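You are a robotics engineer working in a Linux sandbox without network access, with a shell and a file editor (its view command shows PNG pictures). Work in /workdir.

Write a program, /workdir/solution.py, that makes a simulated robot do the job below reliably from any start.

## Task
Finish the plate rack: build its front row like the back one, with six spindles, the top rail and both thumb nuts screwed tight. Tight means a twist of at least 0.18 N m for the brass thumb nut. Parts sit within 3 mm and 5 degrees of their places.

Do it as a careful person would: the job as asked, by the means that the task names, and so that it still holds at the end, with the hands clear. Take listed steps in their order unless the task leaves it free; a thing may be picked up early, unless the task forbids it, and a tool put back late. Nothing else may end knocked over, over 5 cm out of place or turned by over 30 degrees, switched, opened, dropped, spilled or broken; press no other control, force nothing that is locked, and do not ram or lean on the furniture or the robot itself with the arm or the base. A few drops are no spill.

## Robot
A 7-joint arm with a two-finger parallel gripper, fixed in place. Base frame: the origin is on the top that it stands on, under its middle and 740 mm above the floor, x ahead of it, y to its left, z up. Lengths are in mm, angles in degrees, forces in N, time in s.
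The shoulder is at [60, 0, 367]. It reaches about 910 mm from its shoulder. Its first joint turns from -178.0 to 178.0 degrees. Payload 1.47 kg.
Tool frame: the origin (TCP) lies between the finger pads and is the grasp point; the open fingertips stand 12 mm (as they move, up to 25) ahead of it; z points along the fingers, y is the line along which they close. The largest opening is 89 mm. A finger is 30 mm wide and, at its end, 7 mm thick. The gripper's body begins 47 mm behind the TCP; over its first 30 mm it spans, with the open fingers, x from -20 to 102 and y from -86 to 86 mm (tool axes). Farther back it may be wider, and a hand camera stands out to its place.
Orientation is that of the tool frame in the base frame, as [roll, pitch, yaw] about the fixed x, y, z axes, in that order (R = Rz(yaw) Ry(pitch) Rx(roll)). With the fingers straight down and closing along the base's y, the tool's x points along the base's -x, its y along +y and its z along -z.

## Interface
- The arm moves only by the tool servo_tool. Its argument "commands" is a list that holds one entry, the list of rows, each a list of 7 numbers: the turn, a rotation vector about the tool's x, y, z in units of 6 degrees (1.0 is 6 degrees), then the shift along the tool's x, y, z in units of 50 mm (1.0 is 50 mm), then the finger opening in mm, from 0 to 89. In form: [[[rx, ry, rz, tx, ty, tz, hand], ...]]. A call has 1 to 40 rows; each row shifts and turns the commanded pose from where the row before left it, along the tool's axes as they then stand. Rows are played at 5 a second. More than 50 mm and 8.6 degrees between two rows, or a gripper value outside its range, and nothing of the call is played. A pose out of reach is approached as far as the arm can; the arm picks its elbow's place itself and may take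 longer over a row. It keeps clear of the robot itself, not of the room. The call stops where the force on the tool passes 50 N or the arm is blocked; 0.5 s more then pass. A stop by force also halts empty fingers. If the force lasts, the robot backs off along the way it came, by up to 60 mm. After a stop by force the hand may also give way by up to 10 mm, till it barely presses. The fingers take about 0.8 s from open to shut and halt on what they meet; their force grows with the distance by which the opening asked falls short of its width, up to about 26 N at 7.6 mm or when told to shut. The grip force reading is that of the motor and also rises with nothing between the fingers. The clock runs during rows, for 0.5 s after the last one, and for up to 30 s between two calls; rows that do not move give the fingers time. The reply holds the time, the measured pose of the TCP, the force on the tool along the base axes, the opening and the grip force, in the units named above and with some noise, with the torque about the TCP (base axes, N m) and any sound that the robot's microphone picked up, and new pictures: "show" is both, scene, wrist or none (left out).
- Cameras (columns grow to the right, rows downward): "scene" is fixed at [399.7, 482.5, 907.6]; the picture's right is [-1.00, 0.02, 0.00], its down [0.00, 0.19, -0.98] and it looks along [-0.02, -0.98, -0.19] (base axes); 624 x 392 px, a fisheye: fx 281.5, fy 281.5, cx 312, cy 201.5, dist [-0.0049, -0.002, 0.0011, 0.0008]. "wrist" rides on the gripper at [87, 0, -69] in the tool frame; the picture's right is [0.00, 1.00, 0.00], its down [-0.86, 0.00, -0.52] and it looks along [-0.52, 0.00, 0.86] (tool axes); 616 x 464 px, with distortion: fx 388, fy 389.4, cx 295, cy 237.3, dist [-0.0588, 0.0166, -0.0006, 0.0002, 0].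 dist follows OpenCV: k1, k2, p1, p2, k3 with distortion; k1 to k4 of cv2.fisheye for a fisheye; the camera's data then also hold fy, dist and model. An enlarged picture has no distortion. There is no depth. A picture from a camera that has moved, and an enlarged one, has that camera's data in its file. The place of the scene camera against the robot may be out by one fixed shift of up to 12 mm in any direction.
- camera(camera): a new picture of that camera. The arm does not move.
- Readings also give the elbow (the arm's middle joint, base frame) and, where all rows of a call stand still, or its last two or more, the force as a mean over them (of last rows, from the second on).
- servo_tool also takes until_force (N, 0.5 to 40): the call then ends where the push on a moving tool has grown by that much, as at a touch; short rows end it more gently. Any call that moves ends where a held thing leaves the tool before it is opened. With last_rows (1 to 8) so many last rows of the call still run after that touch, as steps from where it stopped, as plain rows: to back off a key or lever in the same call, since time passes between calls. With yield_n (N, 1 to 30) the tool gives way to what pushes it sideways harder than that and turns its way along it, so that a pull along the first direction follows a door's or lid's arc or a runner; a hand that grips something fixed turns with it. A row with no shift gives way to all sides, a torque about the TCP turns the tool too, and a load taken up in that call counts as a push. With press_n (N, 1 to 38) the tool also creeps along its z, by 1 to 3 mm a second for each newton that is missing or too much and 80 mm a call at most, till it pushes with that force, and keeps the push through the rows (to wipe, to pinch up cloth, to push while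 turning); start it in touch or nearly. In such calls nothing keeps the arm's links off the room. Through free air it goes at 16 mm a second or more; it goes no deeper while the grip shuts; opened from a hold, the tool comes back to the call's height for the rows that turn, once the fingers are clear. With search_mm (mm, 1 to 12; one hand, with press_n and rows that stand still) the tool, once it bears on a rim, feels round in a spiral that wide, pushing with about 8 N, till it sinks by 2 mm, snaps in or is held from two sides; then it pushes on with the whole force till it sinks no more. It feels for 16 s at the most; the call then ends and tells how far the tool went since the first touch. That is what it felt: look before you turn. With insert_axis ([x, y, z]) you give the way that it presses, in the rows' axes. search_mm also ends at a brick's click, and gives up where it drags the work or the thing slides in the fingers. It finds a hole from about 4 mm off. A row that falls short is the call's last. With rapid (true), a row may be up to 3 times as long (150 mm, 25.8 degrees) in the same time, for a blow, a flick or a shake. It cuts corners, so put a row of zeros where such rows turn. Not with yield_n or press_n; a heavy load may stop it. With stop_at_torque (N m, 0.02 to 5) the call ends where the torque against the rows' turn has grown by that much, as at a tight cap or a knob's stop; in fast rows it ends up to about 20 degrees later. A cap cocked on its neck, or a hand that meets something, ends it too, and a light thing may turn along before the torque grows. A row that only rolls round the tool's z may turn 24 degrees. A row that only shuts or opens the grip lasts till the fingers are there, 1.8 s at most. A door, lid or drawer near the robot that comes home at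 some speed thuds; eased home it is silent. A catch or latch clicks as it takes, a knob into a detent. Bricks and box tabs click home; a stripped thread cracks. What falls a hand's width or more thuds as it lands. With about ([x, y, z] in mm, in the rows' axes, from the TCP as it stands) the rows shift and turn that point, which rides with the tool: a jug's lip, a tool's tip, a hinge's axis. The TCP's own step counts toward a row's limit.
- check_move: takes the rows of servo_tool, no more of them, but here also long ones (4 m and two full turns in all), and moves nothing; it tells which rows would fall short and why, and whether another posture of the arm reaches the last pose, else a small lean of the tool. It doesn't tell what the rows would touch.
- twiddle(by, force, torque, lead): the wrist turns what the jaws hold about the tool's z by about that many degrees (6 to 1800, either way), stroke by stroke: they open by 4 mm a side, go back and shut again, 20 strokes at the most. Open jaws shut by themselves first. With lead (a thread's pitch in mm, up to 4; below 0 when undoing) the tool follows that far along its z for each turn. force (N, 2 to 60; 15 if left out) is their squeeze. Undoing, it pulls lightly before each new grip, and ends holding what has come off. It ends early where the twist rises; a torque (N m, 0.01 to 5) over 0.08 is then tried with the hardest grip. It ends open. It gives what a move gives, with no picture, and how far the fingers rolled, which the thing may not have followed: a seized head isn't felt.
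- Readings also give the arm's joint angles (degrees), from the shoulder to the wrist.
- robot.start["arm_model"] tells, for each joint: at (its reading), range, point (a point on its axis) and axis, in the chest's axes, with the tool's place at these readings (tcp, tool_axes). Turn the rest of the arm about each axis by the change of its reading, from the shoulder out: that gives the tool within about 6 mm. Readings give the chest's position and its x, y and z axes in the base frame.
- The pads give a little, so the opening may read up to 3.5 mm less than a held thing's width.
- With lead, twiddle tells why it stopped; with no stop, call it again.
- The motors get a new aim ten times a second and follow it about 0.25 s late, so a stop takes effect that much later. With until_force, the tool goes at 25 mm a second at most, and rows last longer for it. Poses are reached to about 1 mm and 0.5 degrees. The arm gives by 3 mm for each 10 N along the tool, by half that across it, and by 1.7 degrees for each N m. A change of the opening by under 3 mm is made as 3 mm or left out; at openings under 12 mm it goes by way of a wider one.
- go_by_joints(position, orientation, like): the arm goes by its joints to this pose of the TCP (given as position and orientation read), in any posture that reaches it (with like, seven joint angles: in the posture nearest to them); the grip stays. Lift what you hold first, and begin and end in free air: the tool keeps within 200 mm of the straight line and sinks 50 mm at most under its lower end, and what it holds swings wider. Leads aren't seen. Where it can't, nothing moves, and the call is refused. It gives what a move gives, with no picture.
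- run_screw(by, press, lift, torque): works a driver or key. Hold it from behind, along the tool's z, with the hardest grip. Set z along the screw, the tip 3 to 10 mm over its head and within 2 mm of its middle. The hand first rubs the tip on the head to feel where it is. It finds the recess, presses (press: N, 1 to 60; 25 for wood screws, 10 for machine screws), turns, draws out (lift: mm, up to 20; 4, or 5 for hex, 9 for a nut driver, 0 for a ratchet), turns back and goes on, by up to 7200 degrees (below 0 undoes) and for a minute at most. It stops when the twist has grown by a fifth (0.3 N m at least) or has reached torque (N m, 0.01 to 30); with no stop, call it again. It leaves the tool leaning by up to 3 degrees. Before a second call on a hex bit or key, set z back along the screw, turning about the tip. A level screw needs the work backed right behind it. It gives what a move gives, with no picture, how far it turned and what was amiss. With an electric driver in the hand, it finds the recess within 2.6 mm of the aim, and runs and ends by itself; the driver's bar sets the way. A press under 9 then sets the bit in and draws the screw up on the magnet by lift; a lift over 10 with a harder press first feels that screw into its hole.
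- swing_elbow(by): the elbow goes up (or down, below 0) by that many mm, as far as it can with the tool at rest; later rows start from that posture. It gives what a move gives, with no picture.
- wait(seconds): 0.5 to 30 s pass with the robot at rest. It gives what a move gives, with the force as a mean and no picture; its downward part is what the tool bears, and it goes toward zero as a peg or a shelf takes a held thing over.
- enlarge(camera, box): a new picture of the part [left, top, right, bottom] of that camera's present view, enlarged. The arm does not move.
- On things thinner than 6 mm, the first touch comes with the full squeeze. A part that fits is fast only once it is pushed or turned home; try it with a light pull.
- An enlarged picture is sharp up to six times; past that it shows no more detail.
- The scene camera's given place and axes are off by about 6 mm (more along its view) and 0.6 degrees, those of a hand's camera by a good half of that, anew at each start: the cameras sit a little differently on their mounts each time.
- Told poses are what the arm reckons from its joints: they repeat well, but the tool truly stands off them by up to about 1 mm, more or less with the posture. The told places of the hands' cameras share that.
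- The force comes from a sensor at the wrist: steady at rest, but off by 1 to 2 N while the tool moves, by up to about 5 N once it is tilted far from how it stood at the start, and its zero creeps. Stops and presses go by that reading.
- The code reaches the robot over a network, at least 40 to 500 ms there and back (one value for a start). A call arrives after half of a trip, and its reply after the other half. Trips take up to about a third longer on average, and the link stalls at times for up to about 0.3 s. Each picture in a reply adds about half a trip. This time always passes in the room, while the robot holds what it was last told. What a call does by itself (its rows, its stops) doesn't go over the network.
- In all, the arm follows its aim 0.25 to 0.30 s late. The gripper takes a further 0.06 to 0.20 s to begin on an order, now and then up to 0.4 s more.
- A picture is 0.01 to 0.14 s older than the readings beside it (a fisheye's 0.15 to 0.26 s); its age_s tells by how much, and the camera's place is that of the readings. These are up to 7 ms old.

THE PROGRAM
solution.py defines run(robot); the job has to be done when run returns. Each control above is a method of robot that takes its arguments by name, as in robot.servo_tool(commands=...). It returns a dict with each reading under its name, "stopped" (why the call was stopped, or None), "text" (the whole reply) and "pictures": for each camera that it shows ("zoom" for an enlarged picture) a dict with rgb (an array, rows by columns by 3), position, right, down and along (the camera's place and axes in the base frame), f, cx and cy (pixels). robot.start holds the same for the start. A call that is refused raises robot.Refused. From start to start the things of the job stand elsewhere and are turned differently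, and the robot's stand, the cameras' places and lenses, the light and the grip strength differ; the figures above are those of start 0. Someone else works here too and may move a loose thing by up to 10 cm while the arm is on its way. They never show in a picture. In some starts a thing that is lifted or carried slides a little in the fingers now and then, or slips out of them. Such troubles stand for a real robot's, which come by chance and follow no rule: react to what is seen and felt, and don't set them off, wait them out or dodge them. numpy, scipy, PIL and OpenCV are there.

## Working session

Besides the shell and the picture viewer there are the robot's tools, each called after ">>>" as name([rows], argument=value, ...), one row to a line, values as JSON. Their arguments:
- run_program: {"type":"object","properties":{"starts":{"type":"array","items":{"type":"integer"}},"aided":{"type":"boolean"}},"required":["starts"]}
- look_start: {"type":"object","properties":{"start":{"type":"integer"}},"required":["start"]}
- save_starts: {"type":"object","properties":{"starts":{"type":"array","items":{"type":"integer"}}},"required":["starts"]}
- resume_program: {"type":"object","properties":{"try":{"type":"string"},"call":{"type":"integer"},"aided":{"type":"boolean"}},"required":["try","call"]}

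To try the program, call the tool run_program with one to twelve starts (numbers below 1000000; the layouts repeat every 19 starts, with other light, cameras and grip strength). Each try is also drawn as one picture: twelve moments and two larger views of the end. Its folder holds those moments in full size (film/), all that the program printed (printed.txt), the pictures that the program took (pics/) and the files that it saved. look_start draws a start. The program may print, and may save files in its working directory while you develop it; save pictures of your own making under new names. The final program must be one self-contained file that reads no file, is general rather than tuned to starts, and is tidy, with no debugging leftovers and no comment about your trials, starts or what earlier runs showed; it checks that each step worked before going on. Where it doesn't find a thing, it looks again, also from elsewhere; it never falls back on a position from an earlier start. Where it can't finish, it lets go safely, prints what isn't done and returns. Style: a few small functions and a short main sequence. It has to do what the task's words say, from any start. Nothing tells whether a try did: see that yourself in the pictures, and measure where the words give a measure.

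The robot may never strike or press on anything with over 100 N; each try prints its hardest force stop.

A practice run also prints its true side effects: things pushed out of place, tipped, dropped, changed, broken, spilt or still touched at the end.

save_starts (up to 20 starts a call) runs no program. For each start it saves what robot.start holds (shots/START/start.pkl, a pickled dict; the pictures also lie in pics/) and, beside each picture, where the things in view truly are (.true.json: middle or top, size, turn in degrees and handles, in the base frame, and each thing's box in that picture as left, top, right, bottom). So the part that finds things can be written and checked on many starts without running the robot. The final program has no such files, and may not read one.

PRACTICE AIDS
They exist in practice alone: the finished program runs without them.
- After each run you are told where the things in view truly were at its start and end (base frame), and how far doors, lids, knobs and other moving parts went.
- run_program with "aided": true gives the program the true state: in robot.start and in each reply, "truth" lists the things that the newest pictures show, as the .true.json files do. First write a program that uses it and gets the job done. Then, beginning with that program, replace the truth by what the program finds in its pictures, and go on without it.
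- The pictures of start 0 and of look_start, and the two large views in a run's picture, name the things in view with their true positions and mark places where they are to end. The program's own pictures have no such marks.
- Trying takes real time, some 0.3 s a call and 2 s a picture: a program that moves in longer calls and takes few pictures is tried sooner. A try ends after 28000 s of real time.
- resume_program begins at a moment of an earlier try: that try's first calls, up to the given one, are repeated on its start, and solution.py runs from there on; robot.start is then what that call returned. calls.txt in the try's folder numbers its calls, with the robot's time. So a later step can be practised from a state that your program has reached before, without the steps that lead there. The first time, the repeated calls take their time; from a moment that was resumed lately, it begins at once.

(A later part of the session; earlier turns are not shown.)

>>> run_program(starts=[236,237,238,239,240,241,242,243,244,245,246,247])

```text
start 236: the program ran to its end; ended at 1100 s after 520 calls; force stops 0; side effects: none; picture: runs/069_start236/film.png
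truly, at the start (base frame, mm): plate rack middle [350.0, 112.0, 111.0], turned -89.0 degrees; maple spindle middle [272.0, 351.0, 100.0], turned -89.0 degrees; maple spindle middle [342.0, 352.0, 100.0], turned -89.0 degrees; maple spindle middle [412.0, 353.0, 100.0], turned -89.0 degrees; maple spindle middle [279.0, -129.0, 100.0], turned -89.0 degrees; maple spindle middle [349.0, -128.0, 100.0], turned -89.0 degrees; maple spindle middle [419.0, -127.0, 100.0], turned -89.0 degrees; walnut top rail middle [195.0, 109.0, 33.0], turned -89.0 degrees; brass thumb nut middle [182.0, 330.0, 22.0], turned -5.0 degrees; brass thumb nut middle [204.0, -131.0, 22.0], turned -89.0 degrees; cup hinge middle [520.0, 485.0, 22.0], turned -94.0 degrees; cup hinge middle [570.0, 483.0, 22.0], turned -88.0 degrees; plate rack kit board middle [315.0, 111.0, 19.0], turned -89.0 degrees; cup hinge middle [517.0, 558.0, 22.0], turned -92.0 degrees; cup hinge middle [621.0, 487.0, 22.0], turned -87.0 degrees; cup hinge middle [569.0, 562.0, 22.0], turned -89.0 degrees
truly, at the end (base frame, mm): plate rack middle [350.0, 111.0, 111.0], turned -89.0 degrees; maple spindle middle [289.0, 173.0, 104.0], turned -119.0 degrees; maple spindle middle [289.0, 131.0, 104.0], turned -104.0 degrees; maple spindle middle [288.0, 215.0, 104.0], turned -89.0 degrees; maple spindle middle [290.0, 47.0, 104.0], turned -29.0 degrees; maple spindle middle [290.0, 89.0, 104.0], turned -29.0 degrees; maple spindle middle [291.0, 5.0, 104.0], turned -31.0 degrees; walnut top rail middle [290.0, 110.0, 183.0], turned -89.0 degrees; brass thumb nut middle [288.0, 257.0, 200.0], turned -52.0 degrees; brass thumb nut middle [291.0, -37.0, 200.0], turned -62.0 degrees; plate rack kit board middle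 [315.0, 111.0, 19.0], turned -89.0 degrees
Trouble: the fingers are empty.
The front row is built and both thumb nuts are tight.

start 237: the program ran to its end; ended at 1068 s after 560 calls; force stops 0; side effects: none; picture: runs/069_start237/film.png
truly, at the start (base frame, mm): plate rack middle [430.0, -377.0, 111.0], turned -177.0 degrees; maple spindle middle [666.0, -291.0, 100.0], turned -177.0 degrees; maple spindle middle [670.0, -361.0, 100.0], turned -177.0 degrees; maple spindle middle [673.0, -431.0, 100.0], turned -177.0 degrees; maple spindle middle [187.0, -313.0, 100.0], turned -177.0 degrees; maple spindle middle [190.0, -383.0, 100.0], turned -177.0 degrees; maple spindle middle [193.0, -452.0, 100.0], turned -177.0 degrees; walnut top rail middle [423.0, -222.0, 33.0], turned -177.0 degrees; brass thumb nut middle [660.0, -202.0, 22.0], turned 35.0 degrees; brass thumb nut middle [183.0, -238.0, 22.0], turned -177.0 degrees; plate rack kit board middle [428.0, -342.0, 19.0], turned -177.0 degrees
truly, at the end (base frame, mm): plate rack middle [430.0, -376.0, 111.0], turned -177.0 degrees; maple spindle middle [490.0, -313.0, 104.0], turned 168.0 degrees; maple spindle middle [448.0, -315.0, 104.0], turned 152.0 degrees; maple spindle middle [532.0, -312.0, 104.0], turned 92.0 degrees; maple spindle middle [365.0, -319.0, 104.0], turned -145.0 degrees; maple spindle middle [407.0, -317.0, 104.0], turned -147.0 degrees; maple spindle middle [323.0, -321.0, 104.0], turned -147.0 degrees; walnut top rail middle [428.0, -316.0, 183.0], turned -177.0 degrees; brass thumb nut middle [574.0, -310.0, 200.0], turned 16.0 degrees; brass thumb nut middle [281.0, -323.0, 200.0], turned -151.0 degrees; plate rack kit board middle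 [428.0, -342.0, 19.0], turned -177.0 degrees
Trouble: the spindle does not sit in its place.
Trouble: a spindle leaned in its hole.
The front row is built and both thumb nuts are tight.

start 238: the program ran to its end; ended at 970 s after 532 calls; force stops 0; side effects: none; picture: runs/069_start238/film.png
truly, at the start (base frame, mm): plate rack middle [338.0, 427.0, 111.0], turned -87.0 degrees; maple spindle middle [252.0, 664.0, 100.0], turned -87.0 degrees; maple spindle middle [321.0, 667.0, 100.0], turned -87.0 degrees; maple spindle middle [391.0, 670.0, 100.0], turned -87.0 degrees; maple spindle middle [275.0, 184.0, 100.0], turned -87.0 degrees; maple spindle middle [344.0, 187.0, 100.0], turned -87.0 degrees; maple spindle middle [414.0, 191.0, 100.0], turned -87.0 degrees; walnut top rail middle [183.0, 420.0, 33.0], turned -87.0 degrees; brass thumb nut middle [186.0, 665.0, 22.0], turned -60.0 degrees; brass thumb nut middle [200.0, 180.0, 22.0], turned -87.0 degrees
truly, at the end (base frame, mm): plate rack middle [338.0, 427.0, 111.0], turned -87.0 degrees; maple spindle middle [275.0, 487.0, 104.0], turned -117.0 degrees; maple spindle middle [277.0, 445.0, 104.0], turned -117.0 degrees; maple spindle middle [273.0, 529.0, 104.0], turned -55.0 degrees; maple spindle middle [281.0, 361.0, 104.0], turned -87.0 degrees; maple spindle middle [279.0, 403.0, 104.0], turned -72.0 degrees; maple spindle middle [283.0, 319.0, 104.0], turned -73.0 degrees; walnut top rail middle [278.0, 424.0, 183.0], turned -87.0 degrees; brass thumb nut middle [271.0, 571.0, 200.0], turned -74.0 degrees; brass thumb nut middle [286.0, 277.0, 200.0], turned -72.0 degrees; plate rack kit board middle [303.0, 426.0, 19.0], turned -87.0 degrees
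Trouble: the fingers are empty.
The front row is built and both thumb nuts are tight.

start 239: the program ran to its end; ended at 1126 s after 736 calls; force stops 0; side effects: none; picture: runs/069_start239/film.png
truly, at the start (base frame, mm): plate rack middle [427.0, -369.0, 111.0], turned 178.0 degrees; maple spindle middle [664.0, -275.0, 100.0], turned -178.0 degrees; maple spindle middle [667.0, -345.0, 100.0], turned -178.0 degrees; maple spindle middle [669.0, -415.0, 100.0], turned -178.0 degrees; maple spindle middle [184.0, -291.0, 100.0], turned -178.0 degrees; maple spindle middle [187.0, -361.0, 100.0], turned -178.0 degrees; maple spindle middle [189.0, -431.0, 100.0], turned -178.0 degrees; walnut top rail middle [422.0, -203.0, 33.0], turned -178.0 degrees; brass thumb nut middle [662.0, -200.0, 22.0], turned -178.0 degrees; brass thumb nut middle [182.0, -216.0, 22.0], turned -178.0 degrees; plate rack kit board middle [426.0, -323.0, 19.0], turned -178.0 degrees
truly, at the end (base frame, mm): plate rack middle [427.0, -369.0, 111.0], turned 178.0 degrees; maple spindle middle [534.0, -312.0, 104.0], turned 164.0 degrees; maple spindle middle [492.0, -311.0, 104.0], turned 164.0 degrees; maple spindle middle [450.0, -309.0, 104.0], turned 148.0 degrees; maple spindle middle [366.0, -307.0, 104.0], turned -167.0 degrees; maple spindle middle [408.0, -308.0, 104.0], turned -152.0 degrees; maple spindle middle [324.0, -305.0, 104.0], turned -152.0 degrees; walnut top rail middle [430.0, -308.0, 183.0], turned 178.0 degrees; brass thumb nut middle [323.0, -359.0, 49.0], turned -9.0 degrees; plate rack kit board middle [426.0, -323.0, 19.0], turned -178.0 degrees
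Trouble: the spindle does not sit in its place.
Trouble: the thumb nut does not sit in its place.
Trouble: the fallen thumb nut is out of reach.
Trouble: the fallen thumb nut is out of reach.
Trouble: the fallen thumb nut is out of reach.
Trouble: the fallen thumb nut is out of reach.
Trouble: the fallen thumb nut is out of reach.
Stopped, because 6 attempts failed. Not done: putting on the second nut, tightening the second nut, the last look at the rack.

start 240: the program ran to its end; ended at 1183 s after 513 calls; force stops 0; side effects: none; picture: runs/069_start240/film.png
truly, at the start (base frame, mm): plate rack middle [582.0, 87.0, 231.0], turned 87.0 degrees; maple spindle middle [644.0, -157.0, 220.0], turned 87.0 degrees; maple spindle middle [574.0, -153.0, 220.0], turned 87.0 degrees; maple spindle middle [504.0, -149.0, 220.0], turned 87.0 degrees; maple spindle middle [669.0, 323.0, 220.0], turned 87.0 degrees; maple spindle middle [599.0, 326.0, 220.0], turned 87.0 degrees; maple spindle middle [529.0, 330.0, 220.0], turned 87.0 degrees; walnut top rail middle [737.0, 79.0, 153.0], turned 87.0 degrees; brass thumb nut middle [710.0, -177.0, 142.0], turned 154.0 degrees; brass thumb nut middle [744.0, 319.0, 142.0], turned 87.0 degrees; plate rack kit board middle [617.0, 85.0, 139.0], turned 87.0 degrees; cup hinge middle [380.0, -283.0, 142.0], turned 92.0 degrees; cup hinge middle [430.0, -285.0, 142.0], turned 85.0 degrees; cup hinge middle [328.0, -287.0, 142.0], turned 93.0 degrees
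truly, at the end (base frame, mm): plate rack middle [581.0, 87.0, 231.0], turned 87.0 degrees; maple spindle middle [637.0, 21.0, 224.0], turned 131.0 degrees; maple spindle middle [640.0, 63.0, 224.0], turned 132.0 degrees; maple spindle middle [635.0, -21.0, 224.0], turned 72.0 degrees; maple spindle middle [644.0, 147.0, 224.0], turned 87.0 degrees; maple spindle middle [642.0, 105.0, 224.0], turned 86.0 degrees; maple spindle middle [646.0, 189.0, 224.0], turned 72.0 degrees; walnut top rail middle [640.0, 84.0, 303.0], turned 87.0 degrees; brass thumb nut middle [633.0, -63.0, 320.0], turned -170.0 degrees; brass thumb nut middle [649.0, 231.0, 320.0], turned 94.0 degrees; plate rack kit board middle [617.0, 85.0, 139.0], turned 87.0 degrees
Trouble: the fingers are empty.
The front row is built and both thumb nuts are tight.

start 241: the program ran to its end; ended at 949 s after 525 calls; force stops 0; side effects: none; picture: runs/069_start241/film.png
truly, at the start (base frame, mm): plate rack middle [589.0, 2.0, 111.0], turned -134.0 degrees; maple spindle middle [701.0, 227.0, 100.0], turned -134.0 degrees; maple spindle middle [751.0, 179.0, 100.0], turned -134.0 degrees; maple spindle middle [802.0, 130.0, 100.0], turned -134.0 degrees; maple spindle middle [369.0, -120.0, 100.0], turned -134.0 degrees; maple spindle middle [419.0, -168.0, 100.0], turned -134.0 degrees; maple spindle middle [470.0, -217.0, 100.0], turned -134.0 degrees; walnut top rail middle [477.0, 109.0, 33.0], turned -134.0 degrees; brass thumb nut middle [629.0, 288.0, 22.0], turned 123.0 degrees; brass thumb nut middle [315.0, -68.0, 22.0], turned -134.0 degrees
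truly, at the end (base frame, mm): plate rack middle [589.0, 1.0, 111.0], turned -134.0 degrees; maple spindle middle [589.0, 88.0, 104.0], turned -148.0 degrees; maple spindle middle [560.0, 58.0, 104.0], turned -164.0 degrees; maple spindle middle [618.0, 119.0, 104.0], turned 122.0 degrees; maple spindle middle [502.0, -2.0, 104.0], turned -119.0 degrees; maple spindle middle [531.0, 28.0, 104.0], turned -104.0 degrees; maple spindle middle [473.0, -33.0, 104.0], turned -104.0 degrees; walnut top rail middle [546.0, 43.0, 183.0], turned -134.0 degrees; brass thumb nut middle [647.0, 149.0, 200.0], turned 102.0 degrees; brass thumb nut middle [444.0, -63.0, 200.0], turned 147.0 degrees; plate rack kit board middle [564.0, 26.0, 19.0], turned -134.0 degrees
Trouble: the fingers are empty.
The front row is built and both thumb nuts are tight.

start 242: the program ran to its end; ended at 962 s after 460 calls; force stops 0; side effects: none; picture: runs/069_start242/film.png
truly, at the start (base frame, mm): plate rack middle [467.0, -317.0, 111.0], turned -179.0 degrees; maple spindle middle [707.0, -240.0, 100.0], turned -179.0 degrees; maple spindle middle [707.0, -310.0, 100.0], turned -179.0 degrees; maple spindle middle [708.0, -379.0, 100.0], turned -179.0 degrees; maple spindle middle [227.0, -245.0, 100.0], turned -179.0 degrees; maple spindle middle [227.0, -315.0, 100.0], turned -179.0 degrees; maple spindle middle [228.0, -385.0, 100.0], turned -179.0 degrees; walnut top rail middle [466.0, -162.0, 33.0], turned -179.0 degrees; brass thumb nut middle [724.0, -155.0, 22.0], turned -76.0 degrees; brass thumb nut middle [226.0, -170.0, 22.0], turned -179.0 degrees
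truly, at the end (base frame, mm): plate rack middle [467.0, -317.0, 111.0], turned -179.0 degrees; maple spindle middle [530.0, -256.0, 104.0], turned 151.0 degrees; maple spindle middle [488.0, -256.0, 104.0], turned 151.0 degrees; maple spindle middle [572.0, -255.0, 104.0], turned 151.0 degrees; maple spindle middle [404.0, -257.0, 104.0], turned -166.0 degrees; maple spindle middle [446.0, -257.0, 104.0], turned -165.0 degrees; maple spindle middle [362.0, -257.0, 104.0], turned -165.0 degrees; walnut top rail middle [467.0, -257.0, 183.0], turned -179.0 degrees; brass thumb nut middle [613.0, -255.0, 200.0], turned -102.0 degrees; brass thumb nut middle [319.0, -258.0, 200.0], turned -152.0 degrees; plate rack kit board middle [467.0, -282.0, 19.0], turned -179.0 degrees
The front row is built and both thumb nuts are tight.

start 243: the program ran to its end; ended at 973 s after 514 calls; force stops 0; side effects: none; picture: runs/069_start243/film.png
truly, at the start (base frame, mm): plate rack middle [585.0, 88.0, 231.0], turned 87.0 degrees; maple spindle middle [646.0, -156.0, 220.0], turned 87.0 degrees; maple spindle middle [576.0, -152.0, 220.0], turned 87.0 degrees; maple spindle middle [506.0, -148.0, 220.0], turned 87.0 degrees; maple spindle middle [674.0, 323.0, 220.0], turned 87.0 degrees; maple spindle middle [604.0, 327.0, 220.0], turned 87.0 degrees; maple spindle middle [534.0, 331.0, 220.0], turned 87.0 degrees; walnut top rail middle [740.0, 79.0, 153.0], turned 87.0 degrees; brass thumb nut middle [749.0, 319.0, 142.0], turned 87.0 degrees; plate rack kit board middle [620.0, 86.0, 139.0], turned 87.0 degrees
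truly, at the end (base frame, mm): plate rack middle [585.0, 88.0, 231.0], turned 86.0 degrees; maple spindle middle [641.0, 21.0, 224.0], turned 131.0 degrees; maple spindle middle [643.0, 63.0, 224.0], turned 131.0 degrees; maple spindle middle [638.0, -20.0, 224.0], turned 71.0 degrees; maple spindle middle [648.0, 147.0, 224.0], turned 86.0 degrees; maple spindle middle [646.0, 105.0, 224.0], turned 86.0 degrees; maple spindle middle [651.0, 189.0, 224.0], turned 71.0 degrees; walnut top rail middle [644.0, 85.0, 303.0], turned 86.0 degrees; brass thumb nut middle [636.0, -63.0, 320.0], turned 110.0 degrees; brass thumb nut middle [653.0, 231.0, 320.0], turned 98.0 degrees; plate rack kit board middle [620.0, 86.0, 139.0], turned 87.0 degrees
Trouble: the fingers are empty.
The front row is built and both thumb nuts are tight.

start 244: the program ran to its end; ended at 973 s after 456 calls; force stops 0; side effects: none; picture: runs/069_start244/film.png
truly, at the start (base frame, mm): plate rack middle [550.0, 68.0, 111.0], turned -135.0 degrees; maple spindle middle [665.0, 292.0, 100.0], turned -135.0 degrees; maple spindle middle [714.0, 243.0, 100.0], turned -135.0 degrees; maple spindle middle [764.0, 194.0, 100.0], turned -135.0 degrees; maple spindle middle [328.0, -50.0, 100.0], turned -135.0 degrees; maple spindle middle [378.0, -99.0, 100.0], turned -135.0 degrees; maple spindle middle [427.0, -148.0, 100.0], turned -135.0 degrees; walnut top rail middle [439.0, 177.0, 33.0], turned -135.0 degrees; brass thumb nut middle [611.0, 345.0, 22.0], turned -135.0 degrees; brass thumb nut middle [274.0, 3.0, 22.0], turned -135.0 degrees; plate rack kit board middle [525.0, 93.0, 19.0], turned -135.0 degrees
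truly, at the end (base frame, mm): plate rack middle [549.0, 68.0, 111.0], turned -135.0 degrees; maple spindle middle [550.0, 155.0, 104.0], turned -165.0 degrees; maple spindle middle [521.0, 125.0, 104.0], turned -164.0 degrees; maple spindle middle [580.0, 185.0, 104.0], turned -149.0 degrees; maple spindle middle [462.0, 65.0, 104.0], turned -121.0 degrees; maple spindle middle [491.0, 95.0, 104.0], turned -120.0 degrees; maple spindle middle [432.0, 36.0, 104.0], turned -120.0 degrees; walnut top rail middle [506.0, 111.0, 183.0], turned -135.0 degrees; brass thumb nut middle [609.0, 215.0, 200.0], turned -150.0 degrees; brass thumb nut middle [403.0, 6.0, 200.0], turned -105.0 degrees; plate rack kit board middle [525.0, 93.0, 19.0], turned -135.0 degrees
The front row is built and both thumb nuts are tight.

start 245: the program ran to its end; ended at 994 s after 453 calls; force stops 0; side effects: none; picture: runs/069_start245/film.png
truly, at the start (base frame, mm): plate rack middle [414.0, 417.0, 111.0], turned -89.0 degrees; maple spindle middle [335.0, 656.0, 100.0], turned -89.0 degrees; maple spindle middle [405.0, 657.0, 100.0], turned -89.0 degrees; maple spindle middle [475.0, 658.0, 100.0], turned -89.0 degrees; maple spindle middle [343.0, 176.0, 100.0], turned -89.0 degrees; maple spindle middle [413.0, 177.0, 100.0], turned -89.0 degrees; maple spindle middle [483.0, 178.0, 100.0], turned -89.0 degrees; walnut top rail middle [259.0, 415.0, 33.0], turned -89.0 degrees; brass thumb nut middle [268.0, 175.0, 22.0], turned -89.0 degrees; plate rack kit board middle [379.0, 417.0, 19.0], turned -89.0 degrees
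truly, at the end (base frame, mm): plate rack middle [414.0, 417.0, 111.0], turned -89.0 degrees; maple spindle middle [353.0, 479.0, 104.0], turned -98.0 degrees; maple spindle middle [354.0, 437.0, 104.0], turned -180.0 degrees; maple spindle middle [353.0, 521.0, 104.0], turned -125.0 degrees; maple spindle middle [355.0, 353.0, 104.0], turned -77.0 degrees; maple spindle middle [354.0, 395.0, 104.0], turned -74.0 degrees; maple spindle middle [356.0, 311.0, 104.0], turned -59.0 degrees; walnut top rail middle [354.0, 416.0, 183.0], turned -89.0 degrees; brass thumb nut middle [352.0, 563.0, 200.0], turned 17.0 degrees; brass thumb nut middle [356.0, 269.0, 200.0], turned -76.0 degrees; plate rack kit board middle [379.0, 417.0, 19.0], turned -89.0 degrees
The front row is built and both thumb nuts are tight.

start 246: the program ran to its end; ended at 892 s after 461 calls; force stops 0; side effects: none; picture: runs/069_start246/film.png
truly, at the start (base frame, mm): plate rack middle [344.0, 158.0, 111.0], turned -89.0 degrees; maple spindle middle [266.0, 398.0, 100.0], turned -89.0 degrees; maple spindle middle [336.0, 398.0, 100.0], turned -89.0 degrees; maple spindle middle [406.0, 399.0, 100.0], turned -89.0 degrees; maple spindle middle [271.0, -82.0, 100.0], turned -89.0 degrees; maple spindle middle [341.0, -82.0, 100.0], turned -89.0 degrees; maple spindle middle [411.0, -81.0, 100.0], turned -89.0 degrees; walnut top rail middle [189.0, 157.0, 33.0], turned -89.0 degrees; brass thumb nut middle [198.0, 412.0, 22.0], turned 54.0 degrees; brass thumb nut middle [196.0, -83.0, 22.0], turned -89.0 degrees; plate rack kit board middle [309.0, 158.0, 19.0], turned -89.0 degrees
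truly, at the end (base frame, mm): plate rack middle [342.0, 158.0, 111.0], turned -89.0 degrees; maple spindle middle [281.0, 220.0, 104.0], turned -103.0 degrees; maple spindle middle [282.0, 178.0, 104.0], turned -104.0 degrees; maple spindle middle [280.0, 262.0, 104.0], turned -78.0 degrees; maple spindle middle [283.0, 94.0, 104.0], turned -45.0 degrees; maple spindle middle [282.0, 136.0, 104.0], turned -44.0 degrees; maple spindle middle [283.0, 52.0, 104.0], turned -30.0 degrees; walnut top rail middle [282.0, 157.0, 183.0], turned -89.0 degrees; brass thumb nut middle [280.0, 304.0, 200.0], turned 44.0 degrees; brass thumb nut middle [284.0, 10.0, 200.0], turned -62.0 degrees; plate rack kit board middle [309.0, 158.0, 19.0], turned -89.0 degrees
The front row is built and both thumb nuts are tight.

start 247: the program ran to its end; ended at 1179 s after 560 calls; force stops 0; side effects: none; picture: runs/069_start247/film.png
truly, at the start (base frame, mm): plate rack middle [574.0, 78.0, 231.0], turned 90.0 degrees; maple spindle middle [648.0, -163.0, 220.0], turned 90.0 degrees; maple spindle middle [578.0, -162.0, 220.0], turned 90.0 degrees; maple spindle middle [508.0, -162.0, 220.0], turned 90.0 degrees; maple spindle middle [650.0, 317.0, 220.0], turned 90.0 degrees; maple spindle middle [580.0, 318.0, 220.0], turned 90.0 degrees; maple spindle middle [510.0, 318.0, 220.0], turned 90.0 degrees; walnut top rail middle [729.0, 77.0, 153.0], turned 90.0 degrees; brass thumb nut middle [723.0, -163.0, 142.0], turned 90.0 degrees; cup hinge middle [430.0, -285.0, 142.0], turned 85.0 degrees; cup hinge middle [380.0, -283.0, 142.0], turned 92.0 degrees; cup hinge middle [433.0, -358.0, 142.0], turned 88.0 degrees; cup hinge middle [328.0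, -287.0, 142.0], turned 93.0 degrees; cup hinge middle [381.0, -361.0, 142.0], turned 91.0 degrees; cup hinge tray middle [380.0, -360.0, 135.0], turned 90.0 degrees; cup hinge middle [330.0, -359.0, 142.0], turned 85.0 degrees
truly, at the end (base frame, mm): plate rack middle [574.0, 78.0, 231.0], turned 90.0 degrees; maple spindle middle [633.0, 14.0, 224.0], turned 135.0 degrees; maple spindle middle [634.0, 57.0, 224.0], turned 135.0 degrees; maple spindle middle [633.0, -27.0, 224.0], turned 75.0 degrees; maple spindle middle [634.0, 140.0, 224.0], turned 89.0 degrees; maple spindle middle [634.0, 99.0, 224.0], turned 89.0 degrees; maple spindle middle [634.0, 182.0, 224.0], turned 89.0 degrees; walnut top rail middle [634.0, 77.0, 303.0], turned 90.0 degrees; brass thumb nut middle [633.0, -69.0, 320.0], turned 87.0 degrees; brass thumb nut middle [634.0, 225.0, 320.0], turned 116.0 degrees; plate rack kit board middle [609.0, 78.0, 139.0], turned 90.0 degrees
Trouble: the fingers are empty.
Trouble: the fingers are empty.
The front row is built and both thumb nuts are tight.
```

```bash
cd /workdir && cmp solution.py dev/final_v12.py && echo same && ls runs/069_start239 && cat runs/069_start239/printed.txt | tail -30 && wc -l src/*.py && ls runs/069_start239/pics | wc -l
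```

```text
same
calls.txt
film
film.png
pics
printed.txt
solution.py
Trouble: the spindle does not sit in its place.
Trouble: the thumb nut does not sit in its place.
Trouble: the fallen thumb nut is out of reach.
Trouble: the fallen thumb nut is out of reach.
Trouble: the fallen thumb nut is out of reach.
Trouble: the fallen thumb nut is out of reach.
Trouble: the fallen thumb nut is out of reach.
Stopped, because 6 attempts failed. Not done: putting on the second nut, tightening the second nut, the last look at the rack.
  131 src/a_head.py
  292 src/b_vision.py
  307 src/c_parts.py
  147 src/d_arm.py
  343 src/e_plan.py
  101 src/f_steps.py
  195 src/g_handling.py
   90 src/h_recovery.py
  106 src/i_job.py
 1712 total
370
```

```bash
cd /workdir && wc -l runs/069_start239/calls.txt && cat dev/calls.py && cat dev/sheet.py && cat dev/lg.sh
```

```text
736 runs/069_start239/calls.txt
import pickle,sys
D=pickle.load(open(sys.argv[1]+'/calls.pkl','rb'))
for c in D['calls']:
    if int(sys.argv[2])<=c['n']<=int(sys.argv[3]):
        r=c['r']; print(c['n'],c['name'],c['who'][:3],r.get('time_s'),r.get('position'),r.get('orientation'),r.get('ft_force'),r.get('opening'),(r.get('stopped') or '')[:50],r.get('heard',''),[(t['centre'],t['tilt']) for t in r.get('truth',[]) if t['tilt']])
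"""usage: sheet.py run n,n,n -> pics/m.png from the pictures nearest to these calls"""
import cv2, numpy as np, glob, sys, os
fs={int(os.path.basename(f).split('_')[0]):f for f in glob.glob(f'/workdir/runs/{sys.argv[1]}/pics/*.png') if 'scene' not in f}
ims=[]
for n in sys.argv[2].split(','):
    k=min(fs,key=lambda k:abs(k-int(n)))
    im=cv2.resize(cv2.imread(fs[k]),(400,300)); cv2.putText(im,str(k),(5,20),0,0.7,(0,255,255),2); ims.append(im)
while len(ims)%4: ims.append(np.zeros_like(ims[0]))
if os.path.exists('/workdir/pics/m.png'): os.remove('/workdir/pics/m.png')
cv2.imwrite('/workdir/pics/m.png',np.vstack([np.hstack(ims[k:k+4]) for k in range(0,len(ims),4)]))
#!/bin/sh
# usage: lg.sh run [pattern]
for d in /workdir/runs/$1*; do echo "== $d"; grep -E "${2:-SLID|EXC|Trouble|Error|!|HIGH|then|AFTER| at }" $d/log.txt | grep -v "twiddle" | cut -c1-${W:-200} | tail -${N:-14}; done
```

```bash
cd /workdir && cat src/a_head.py src/d_arm.py src/f_steps.py
```

```text
"""Finish the plate rack: six spindles, the top rail and two thumb nuts.

Everything is found with the hand camera. The rack's holes and dowel ends locate the rack and
calibrate that camera. Each part is measured just before it is taken and again in the fingers
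just before it is fitted. Poses are 4 x 4 matrices in the base frame; mm and degrees throughout.
"""
from itertools import combinations, product

import cv2
import numpy as np
from scipy import ndimage
from scipy.optimize import least_squares
from scipy.spatial import cKDTree
from scipy.spatial.transform import Rotation

# The kit. The rack's frame has x along the rows, y towards the finished row, z up from the mat.
ROW = np.arange(-105.0, 106.0, 42.0)
FRONT, BACK, POST = -60.0, 60.0, 147.0
BASE_TOP, HOLE_FLOOR, RAIL_TOP, STUD_TIP = 22.0, 4.0, 178.0, 191.0
HOLES = np.array([[x, FRONT, BASE_TOP - 0.5] for x in ROW])
DOWELS = np.array([[x, BACK, RAIL_TOP] for x in ROW])
SPINDLE_LENGTH, RAIL_HEIGHT, NUT_HEIGHT = 172.0, 18.0, 16.0
TABLE, HOLDER_TOP, RAIL_REST = -14.0, 24.0, 10.0
NUT_LEAD_IN, KNURL, THREAD_PITCH = 7.0, 10.5, 1.0
TIGHT_TORQUE, FINAL_TORQUE = 0.2, 0.34
ATTEMPTS = 6
CLEAR = 245.0  # height of the TCP at which the empty hand passes over the whole kit

# The robot.
SHOULDER = np.array([60.0, 0.0, 367.0])
UPPER_ARM, FOREARM, FOREARM_KINK, WRIST_OFFSET, HAND_LENGTH = 297.7, 351.2, 12.75, 76.0, 247.0
PLINTH = (0.0, 47.0, 0.0), (260.0, 315.0, 100.0)
FULL_SPAN = 630.0  # from the shoulder to the wrist, with a little to spare
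FINGERTIP = 25.2
CAMERA_TILT = 31.0
UP = np.array([0.0, 0.0, 1.0])


class Trouble(Exception):
    """A step did not work as it should."""


# ---------------------------------------------------------------- geometry

def pose(position=(0, 0, 0), turn=(0, 0, 0)):
    """A pose from a position and a rotation vector."""
    T = np.eye(4)
    T[:3, :3] = Rotation.from_rotvec(np.radians(turn)).as_matrix()
    T[:3, 3] = position
    return T


def upright(position, yaw):
    return pose(position, (0, 0, yaw))


def pointing_down(position, yaw, lean=0.0, roll=0.0):
    """A tool pose with its x towards yaw and the fingers swung that way by lean, and sideways by roll."""
    return upright(position, yaw) @ pose(turn=(180 + roll, 0, 0)) @ pose(turn=(0, lean, 0))


def along(point, direction):
    """A pose at a point with its z along a direction and its y level."""
    return upright(point, heading(direction)) @ pose(turn=(0, 90 - elevation(direction), 0))


def raised(T, height):
    return pose(UP * height) @ T


def backed(T, distance):
    return T @ pose((0, 0, -distance))


def inverse(T):
    return np.linalg.inv(T)


def apply(T, points):
    return np.asarray(points, float) @ T[:3, :3].T + T[:3, 3]


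def turn_of(T):
    return np.degrees(Rotation.from_matrix(T[:3, :3]).as_rotvec())


def heading(vector):
    return np.degrees(np.arctan2(vector[..., 1], vector[..., 0]))


def elevation(vector):
    return np.degrees(np.arctan2(vector[2], np.hypot(*vector[:2])))


def bearing(point):
    return heading(point - SHOULDER)


def radius(point):
    return np.hypot(*(point - SHOULDER)[:2])


def polar(distance, angle, z):
    return apply(upright((*SHOULDER[:2], z), angle), (distance, 0, 0))


def wrapped(angle):
    return (angle + 180) % 360 - 180


def unit(vector):
    return vector / np.maximum(np.linalg.norm(vector, axis=-1, keepdims=True), 1e-9)


def dot(a, b):
    return np.sum(a * b, -1, keepdims=True)


def angle_about(axis, a, b):
    return np.degrees(np.arctan2(dot(np.cross(a, b), axis), dot(a, b)))[..., 0]


def distance(a, b):
    return np.linalg.norm((a - b)[:3, 3])


def in_world(poses, points):
    """Points of a body at each of a stack of its poses."""
    return points @ np.swapaxes(poses[..., :3, :3], -1, -2) + poses[..., None, :3, 3]


# ---------------------------------------------------------------- the arm

def yaw_of(tool):
    return heading(tool[:3, 1]) + 90


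def twist_of(tool, near=0.0):
    """Roughly the angle of the arm's last joint at a pose."""
    return near + wrapped(bearing(tool[:3, 3]) - yaw_of(tool) - near)


def route(a, b, step, twist=0.0):
    """Poses from a to b that swing round the robot and keep its reach and its last joint within range."""
    start, end = (np.array([radius(T[:3, 3]), bearing(T[:3, 3]), T[2, 3], 0.0]) for T in (a, b))
    end[3] = end[1] - start[1] - twist_of(b) + twist_of(a, twist)
    tilt = turn_of(inverse(upright((0, 0, 0), end[3]) @ a) @ b)
    length = np.linalg.norm((end - start) * (1, np.radians(max(start[0], end[0])), 1, 0))
    count = int(max(length / step, (abs(end[3]) + np.linalg.norm(tilt)) / 8)) + 1
    level = pose(-a[:3, 3]) @ a
    poses = [upright(polar(*place[:3]), place[3]) @ level @ pose(turn=tilt * share)
             for share in np.arange(count + 1) / count for place in [start + share * (end - start)]]
    spans = stretch(np.array(poses))[0]
    limit = max(spans[0], spans[-1], FULL_SPAN) + 4
    return [within_reach(T) if span > limit else T for T, span in zip(poses[1:], spans[1:])]


def camera_pose(picture):
    T = pose(picture["position"])
    T[:3, :3] = Rotation.from_matrix(np.column_stack([picture[k] for k in ("right", "down", "along")])).as_matrix()
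    return T


class Arm:
    """The robot's controls in terms of poses; aim is the pose that its motors are told to hold.

    Of a part in the fingers, load is the kind, held the pose in the tool's frame and origin where
    it came from; pattern is what a spindle's top last looked like, and slid whether it has moved."""

    def __init__(self, robot):
        self.robot, self.reading = robot, robot.start
        self.aim, self.opening = self.tool, 89.0
        self.mount = inverse(self.tool) @ camera_pose(robot.start["pictures"]["wrist"])
        self.correction = np.eye(4)
        self.load = self.held = self.origin = self.pattern = self.slid = None

    @property
    def tool(self):
        T = pose(self.reading["position"])
        T[:3, :3] = Rotation.from_euler("xyz", self.reading["orientation"], degrees=True).as_matrix()
        return T

    @property
    def part(self):
        return self.tool @ self.held

    def bringing(self, part):
        """The tool pose that brings the held part to a pose."""
        return part @ inverse(self.held)

    def rows(self, poses):
        steps = [inverse(a) @ b for a, b in zip([self.aim, *poses], poses)]
        return [[float(x) for x in (*turn_of(s) / 6, *s[:3, 3] / 50, self.opening)] for s in steps]

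    def path(self, goals, step):
        poses = route(self.aim, goals[0], step, self.reading["joint angles"][6])
        return poses + [T for a, b in zip(goals, goals[1:]) for T in route(a, b, step)]

    def can_reach(self, goals):
        poses = self.path(goals, 8)
        sparse = poses[:-12][::-(len(poses) // 28 + 1)][::-1] + poses[-12:]
        return "would fall short" not in self.robot.check_move(commands=[self.rows(sparse)])

    def play(self, poses, **options):
        """Runs through the poses; returns why the robot stopped early, or None."""
        for first in range(0, len(poses), 40):
            batch = poses[first:first + 40]
            self.reading = self.robot.servo_tool(commands=[self.rows(batch)], **options)
            stopped = self.reading["stopped"] or next((k for k in self.reading if "out of reach" in k), None)
            self.aim = self.tool if stopped else batch[-1]
            if "left the tool" in (stopped or "") or (self.opening == 0 and self.reading["opening"] < 5):
                self.load = None
                raise Trouble("the fingers are empty")
            if stopped:
                return stopped
        return None

    def move(self, *goals, step=40):
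        """A move through free air, which ends at rest."""
        stopped = self.play(self.path(goals, step) + [goals[-1]] * 2)
        if stopped:
            raise Trouble(f"the arm was stopped: {stopped}")
        error = inverse(self.aim) @ self.tool
        if np.linalg.norm(error[:3, 3]) > 1.8 or np.linalg.norm(turn_of(error)) > 0.8:
            self.aim = self.tool

    def place(self, goal, point=(0, 0, 0)):
        """A short move that is corrected until a point of the tool stands right over its goal."""
        self.move(goal, step=15)
        for _ in range(4):
            error = apply(goal, point) - apply(self.tool, point)
            if np.hypot(*error[:2]) < 0.4:
                break
            self.move(pose(error) @ self.aim)

    def lift(self, z):
        """Takes the held part straight to a height."""
        self.move(raised(self.aim, z - (self.aim @ self.held)[2, 3]), step=12)

    def feel_down(self, depth, force, step):
        """Goes straight down until it meets something; tells whether it did."""
        return bool(self.play(self.path([raised(self.aim, -depth)], step), until_force=force))

    def grip(self, opening):
        self.opening = opening
        self.play([self.aim] * 2)

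    def release(self):
        self.load = None
        self.grip(min(self.reading["opening"] + 14, 89))

    def screw(self, angle, torque):
        """Turns what lies between the fingers; tells whether it reached the torque, and how far they rolled."""
        self.reading = self.robot.twiddle(by=angle, lead=THREAD_PITCH, torque=torque)
        self.aim, self.opening = self.tool, self.reading["opening"]
        return "rose to the torque" in (self.reading["stopped"] or ""), float(self.reading["fingers rolled"])

    def level_elbow(self):
        if abs(self.reading["joint angles"][2]) > 20:
            self.reading = self.robot.swing_elbow(by=300)

    def view(self, picture, opening=np.inf):
        told = camera_pose(picture)
        told[:3, 3] = (self.tool @ self.mount)[:3, 3]
        return View(picture, told, self.correction, opening)

    def look(self):
        return self.view(self.robot.camera(camera="wrist")["pictures"]["wrist"], self.reading["opening"])

    def zoom(self, point, size):
        """An enlarged picture, size mm wide, of a point that is in view."""
        lens = View(self.robot.start["pictures"]["wrist"], self.tool @ self.mount, self.correction)
        half = np.array([0.5, 0.375]) * np.clip(size * lens.scale(point), 104, 500)
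        middle = np.clip(lens.project(point), half, lens.light.shape[::-1] - half)
        box = [int(x) for x in (*middle - half, *middle + half)]
        return self.view(self.robot.enlarge(camera="wrist", box=box)["pictures"]["zoom"])


# ---------------------------------------------------------------- looking round

def look_from(arm, tool):
    arm.move(tool)
    arm.level_elbow()
    return arm.look()


def survey(arm, centre, away=380):
    """Three views of the surroundings of a point."""
    around = upright(centre, bearing(centre))
    return [look_from(arm, viewpoint(arm, apply(around, (x, y, 0)), away)) for x, y in ((-70, 0), (40, -85), (40, 85))]


def scan_for_rack(arm):
    arm.move(within_reach(raised(arm.aim, max(0, 500 - arm.aim[2, 3]))))
    start = np.clip(bearing(arm.aim[:3, 3]), -40, 40)
    for angle in start + np.array([0, -45, 45, -90, 90, 120, -120, 20, -20]):
        target = polar(480, angle, 60)
        for _ in range(3):
            rack, score = spot_rack(look_from(arm, viewpoint(arm, target, 560)))
            if score >= 10:
                return rack
            if score < 5 or not 200 < radius(rack[:3, 3]) < 800:
                break
            target = np.append(rack[:2, 3], 60)
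    raise Trouble("the rack was not found")


def locate_rack(arm):
    """Finds the rack, and calibrates the camera on it from five sides and from over both its ends.

    The marks are first told apart in each view by itself, and then by all views together."""
    for away in (340, 400, 290):
        rack = scan_for_rack(arm)
        views = [look_from(arm, viewpoint(arm, apply(rack, (0, -15, 100)), away, *side))
                 for side in ((-100, 0), (-90, -20), (0, 0), (90, -20), (100, 0))]
        sightings = [sighting(view, seen) for view in views for seen, score in [spot_rack(view)] if score >= 5]
        if sum(len(marks) >= 6 for _, marks, _ in sightings) < 3:
            continue
        correction, rack, _ = calibrate(sightings, arm.correction, rack, 30)
        views += survey(arm, apply(rack, (-170, -20, 60))) + survey(arm, apply(rack, (170, -20, 60)))
        for view in views:
            view.pose = view.told @ correction
        sightings = [sighting(view, rack) for view in views]
        correction, rack, misfit = calibrate(sightings, arm.correction, rack, 30)
        log('calib', [len(s[1]) for s in sightings], round(misfit, 2), correction[:3, 3], turn_of(correction))
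        if misfit < 0.6 and sum(len(marks) >= 6 for _, marks, _ in sightings) >= 4:
            arm.correction = correction
            return Kit(rack)
    raise Trouble("the rack was not seen clearly")


def recheck_rack(arm, kit):
    """Measures the rack's place again; if it has been shifted far, the rest of the kit is looked for anew."""
    arm.opening = 89
    for twist in (0, -60, 60):
        view = look_from(arm, viewpoint(arm, apply(kit.rack, (0, 20, RAIL_TOP)), 300, twist))
        seen, score = spot_rack(view)
        for rack in [kit.rack] + ([seen] if score >= 5 else []):
            if rack[:3, 0] @ kit.rack[:3, 0] < 0:
                rack = rack @ upright((0, 2 * BACK, 0), 180)
            marks = sighting(view, raised(rack, kit.rack[2, 3] - rack[2, 3]))
            log('recheck marks', len(marks[1]))
            if len(marks[1]) >= 5:
                _, rack, misfit = calibrate([marks], arm.correction, kit.rack, 0.001)
                log('recheck', len(marks[1]), round(misfit, 2), (inverse(kit.rack) @ rack)[:3, 3], turn_of(inverse(kit.rack) @ rack))
                if misfit < 0.8:
                    shift, kit.rack = distance(rack, kit.rack), rack
                    if shift > 10:
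                        take_stock(arm, kit)
                    return
    raise Trouble("the rack was not found again")


def is_empty(views, mouth, size):
    """Whether any of the views shows a dark hole of radius size at a point."""
    return any(find_disc(view, mouth, size, -1, 3) is not None for view in views)


def take_stock(arm, kit):
    """Finds the holders, the spindles in them, the rail and the nuts."""
    holders, loose, all_views = [], [], []
    for side in (-1, 1):
        middle = kit.rack @ pose((side * 220, -40, 0))
        views = survey(arm, apply(middle, UP * 60))
        found = [T for T in find_level(views, middle, Holder)
                 if np.all(abs((inverse(middle) @ T)[:2, 3]) < (65, 150))][:3]
        holders += found
        loose += [(Spindle, T.copy()) for T in found if not is_empty(views, apply(T, UP * HOLDER_TOP), 7)]
        loose += [(Nut, T) for T in find_level(views, middle, Nut)[:1]]
        all_views += views
    loose += [(Rail, T) for T in find_level(all_views, kit.rack @ pose((0, -100, RAIL_REST)), Rail)[:1]]
    log('stock', len(holders), [(k.name[:3], *apply(inverse(kit.rack), T[:3, 3]).round().tolist()) for k, T in loose])
    if len(holders) < 6:
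        raise Trouble("the spindles' holders were not found")
    left, right = np.reshape([T[:3, 3] for T in holders], (2, 3, 3)).mean(1)
    kit.board = upright((*(left + right)[:2] / 2, kit.rack[2, 3]), heading(right - left)) @ pose((0, 5, 0))
    kit.holders, kit.loose = holders, loose
```

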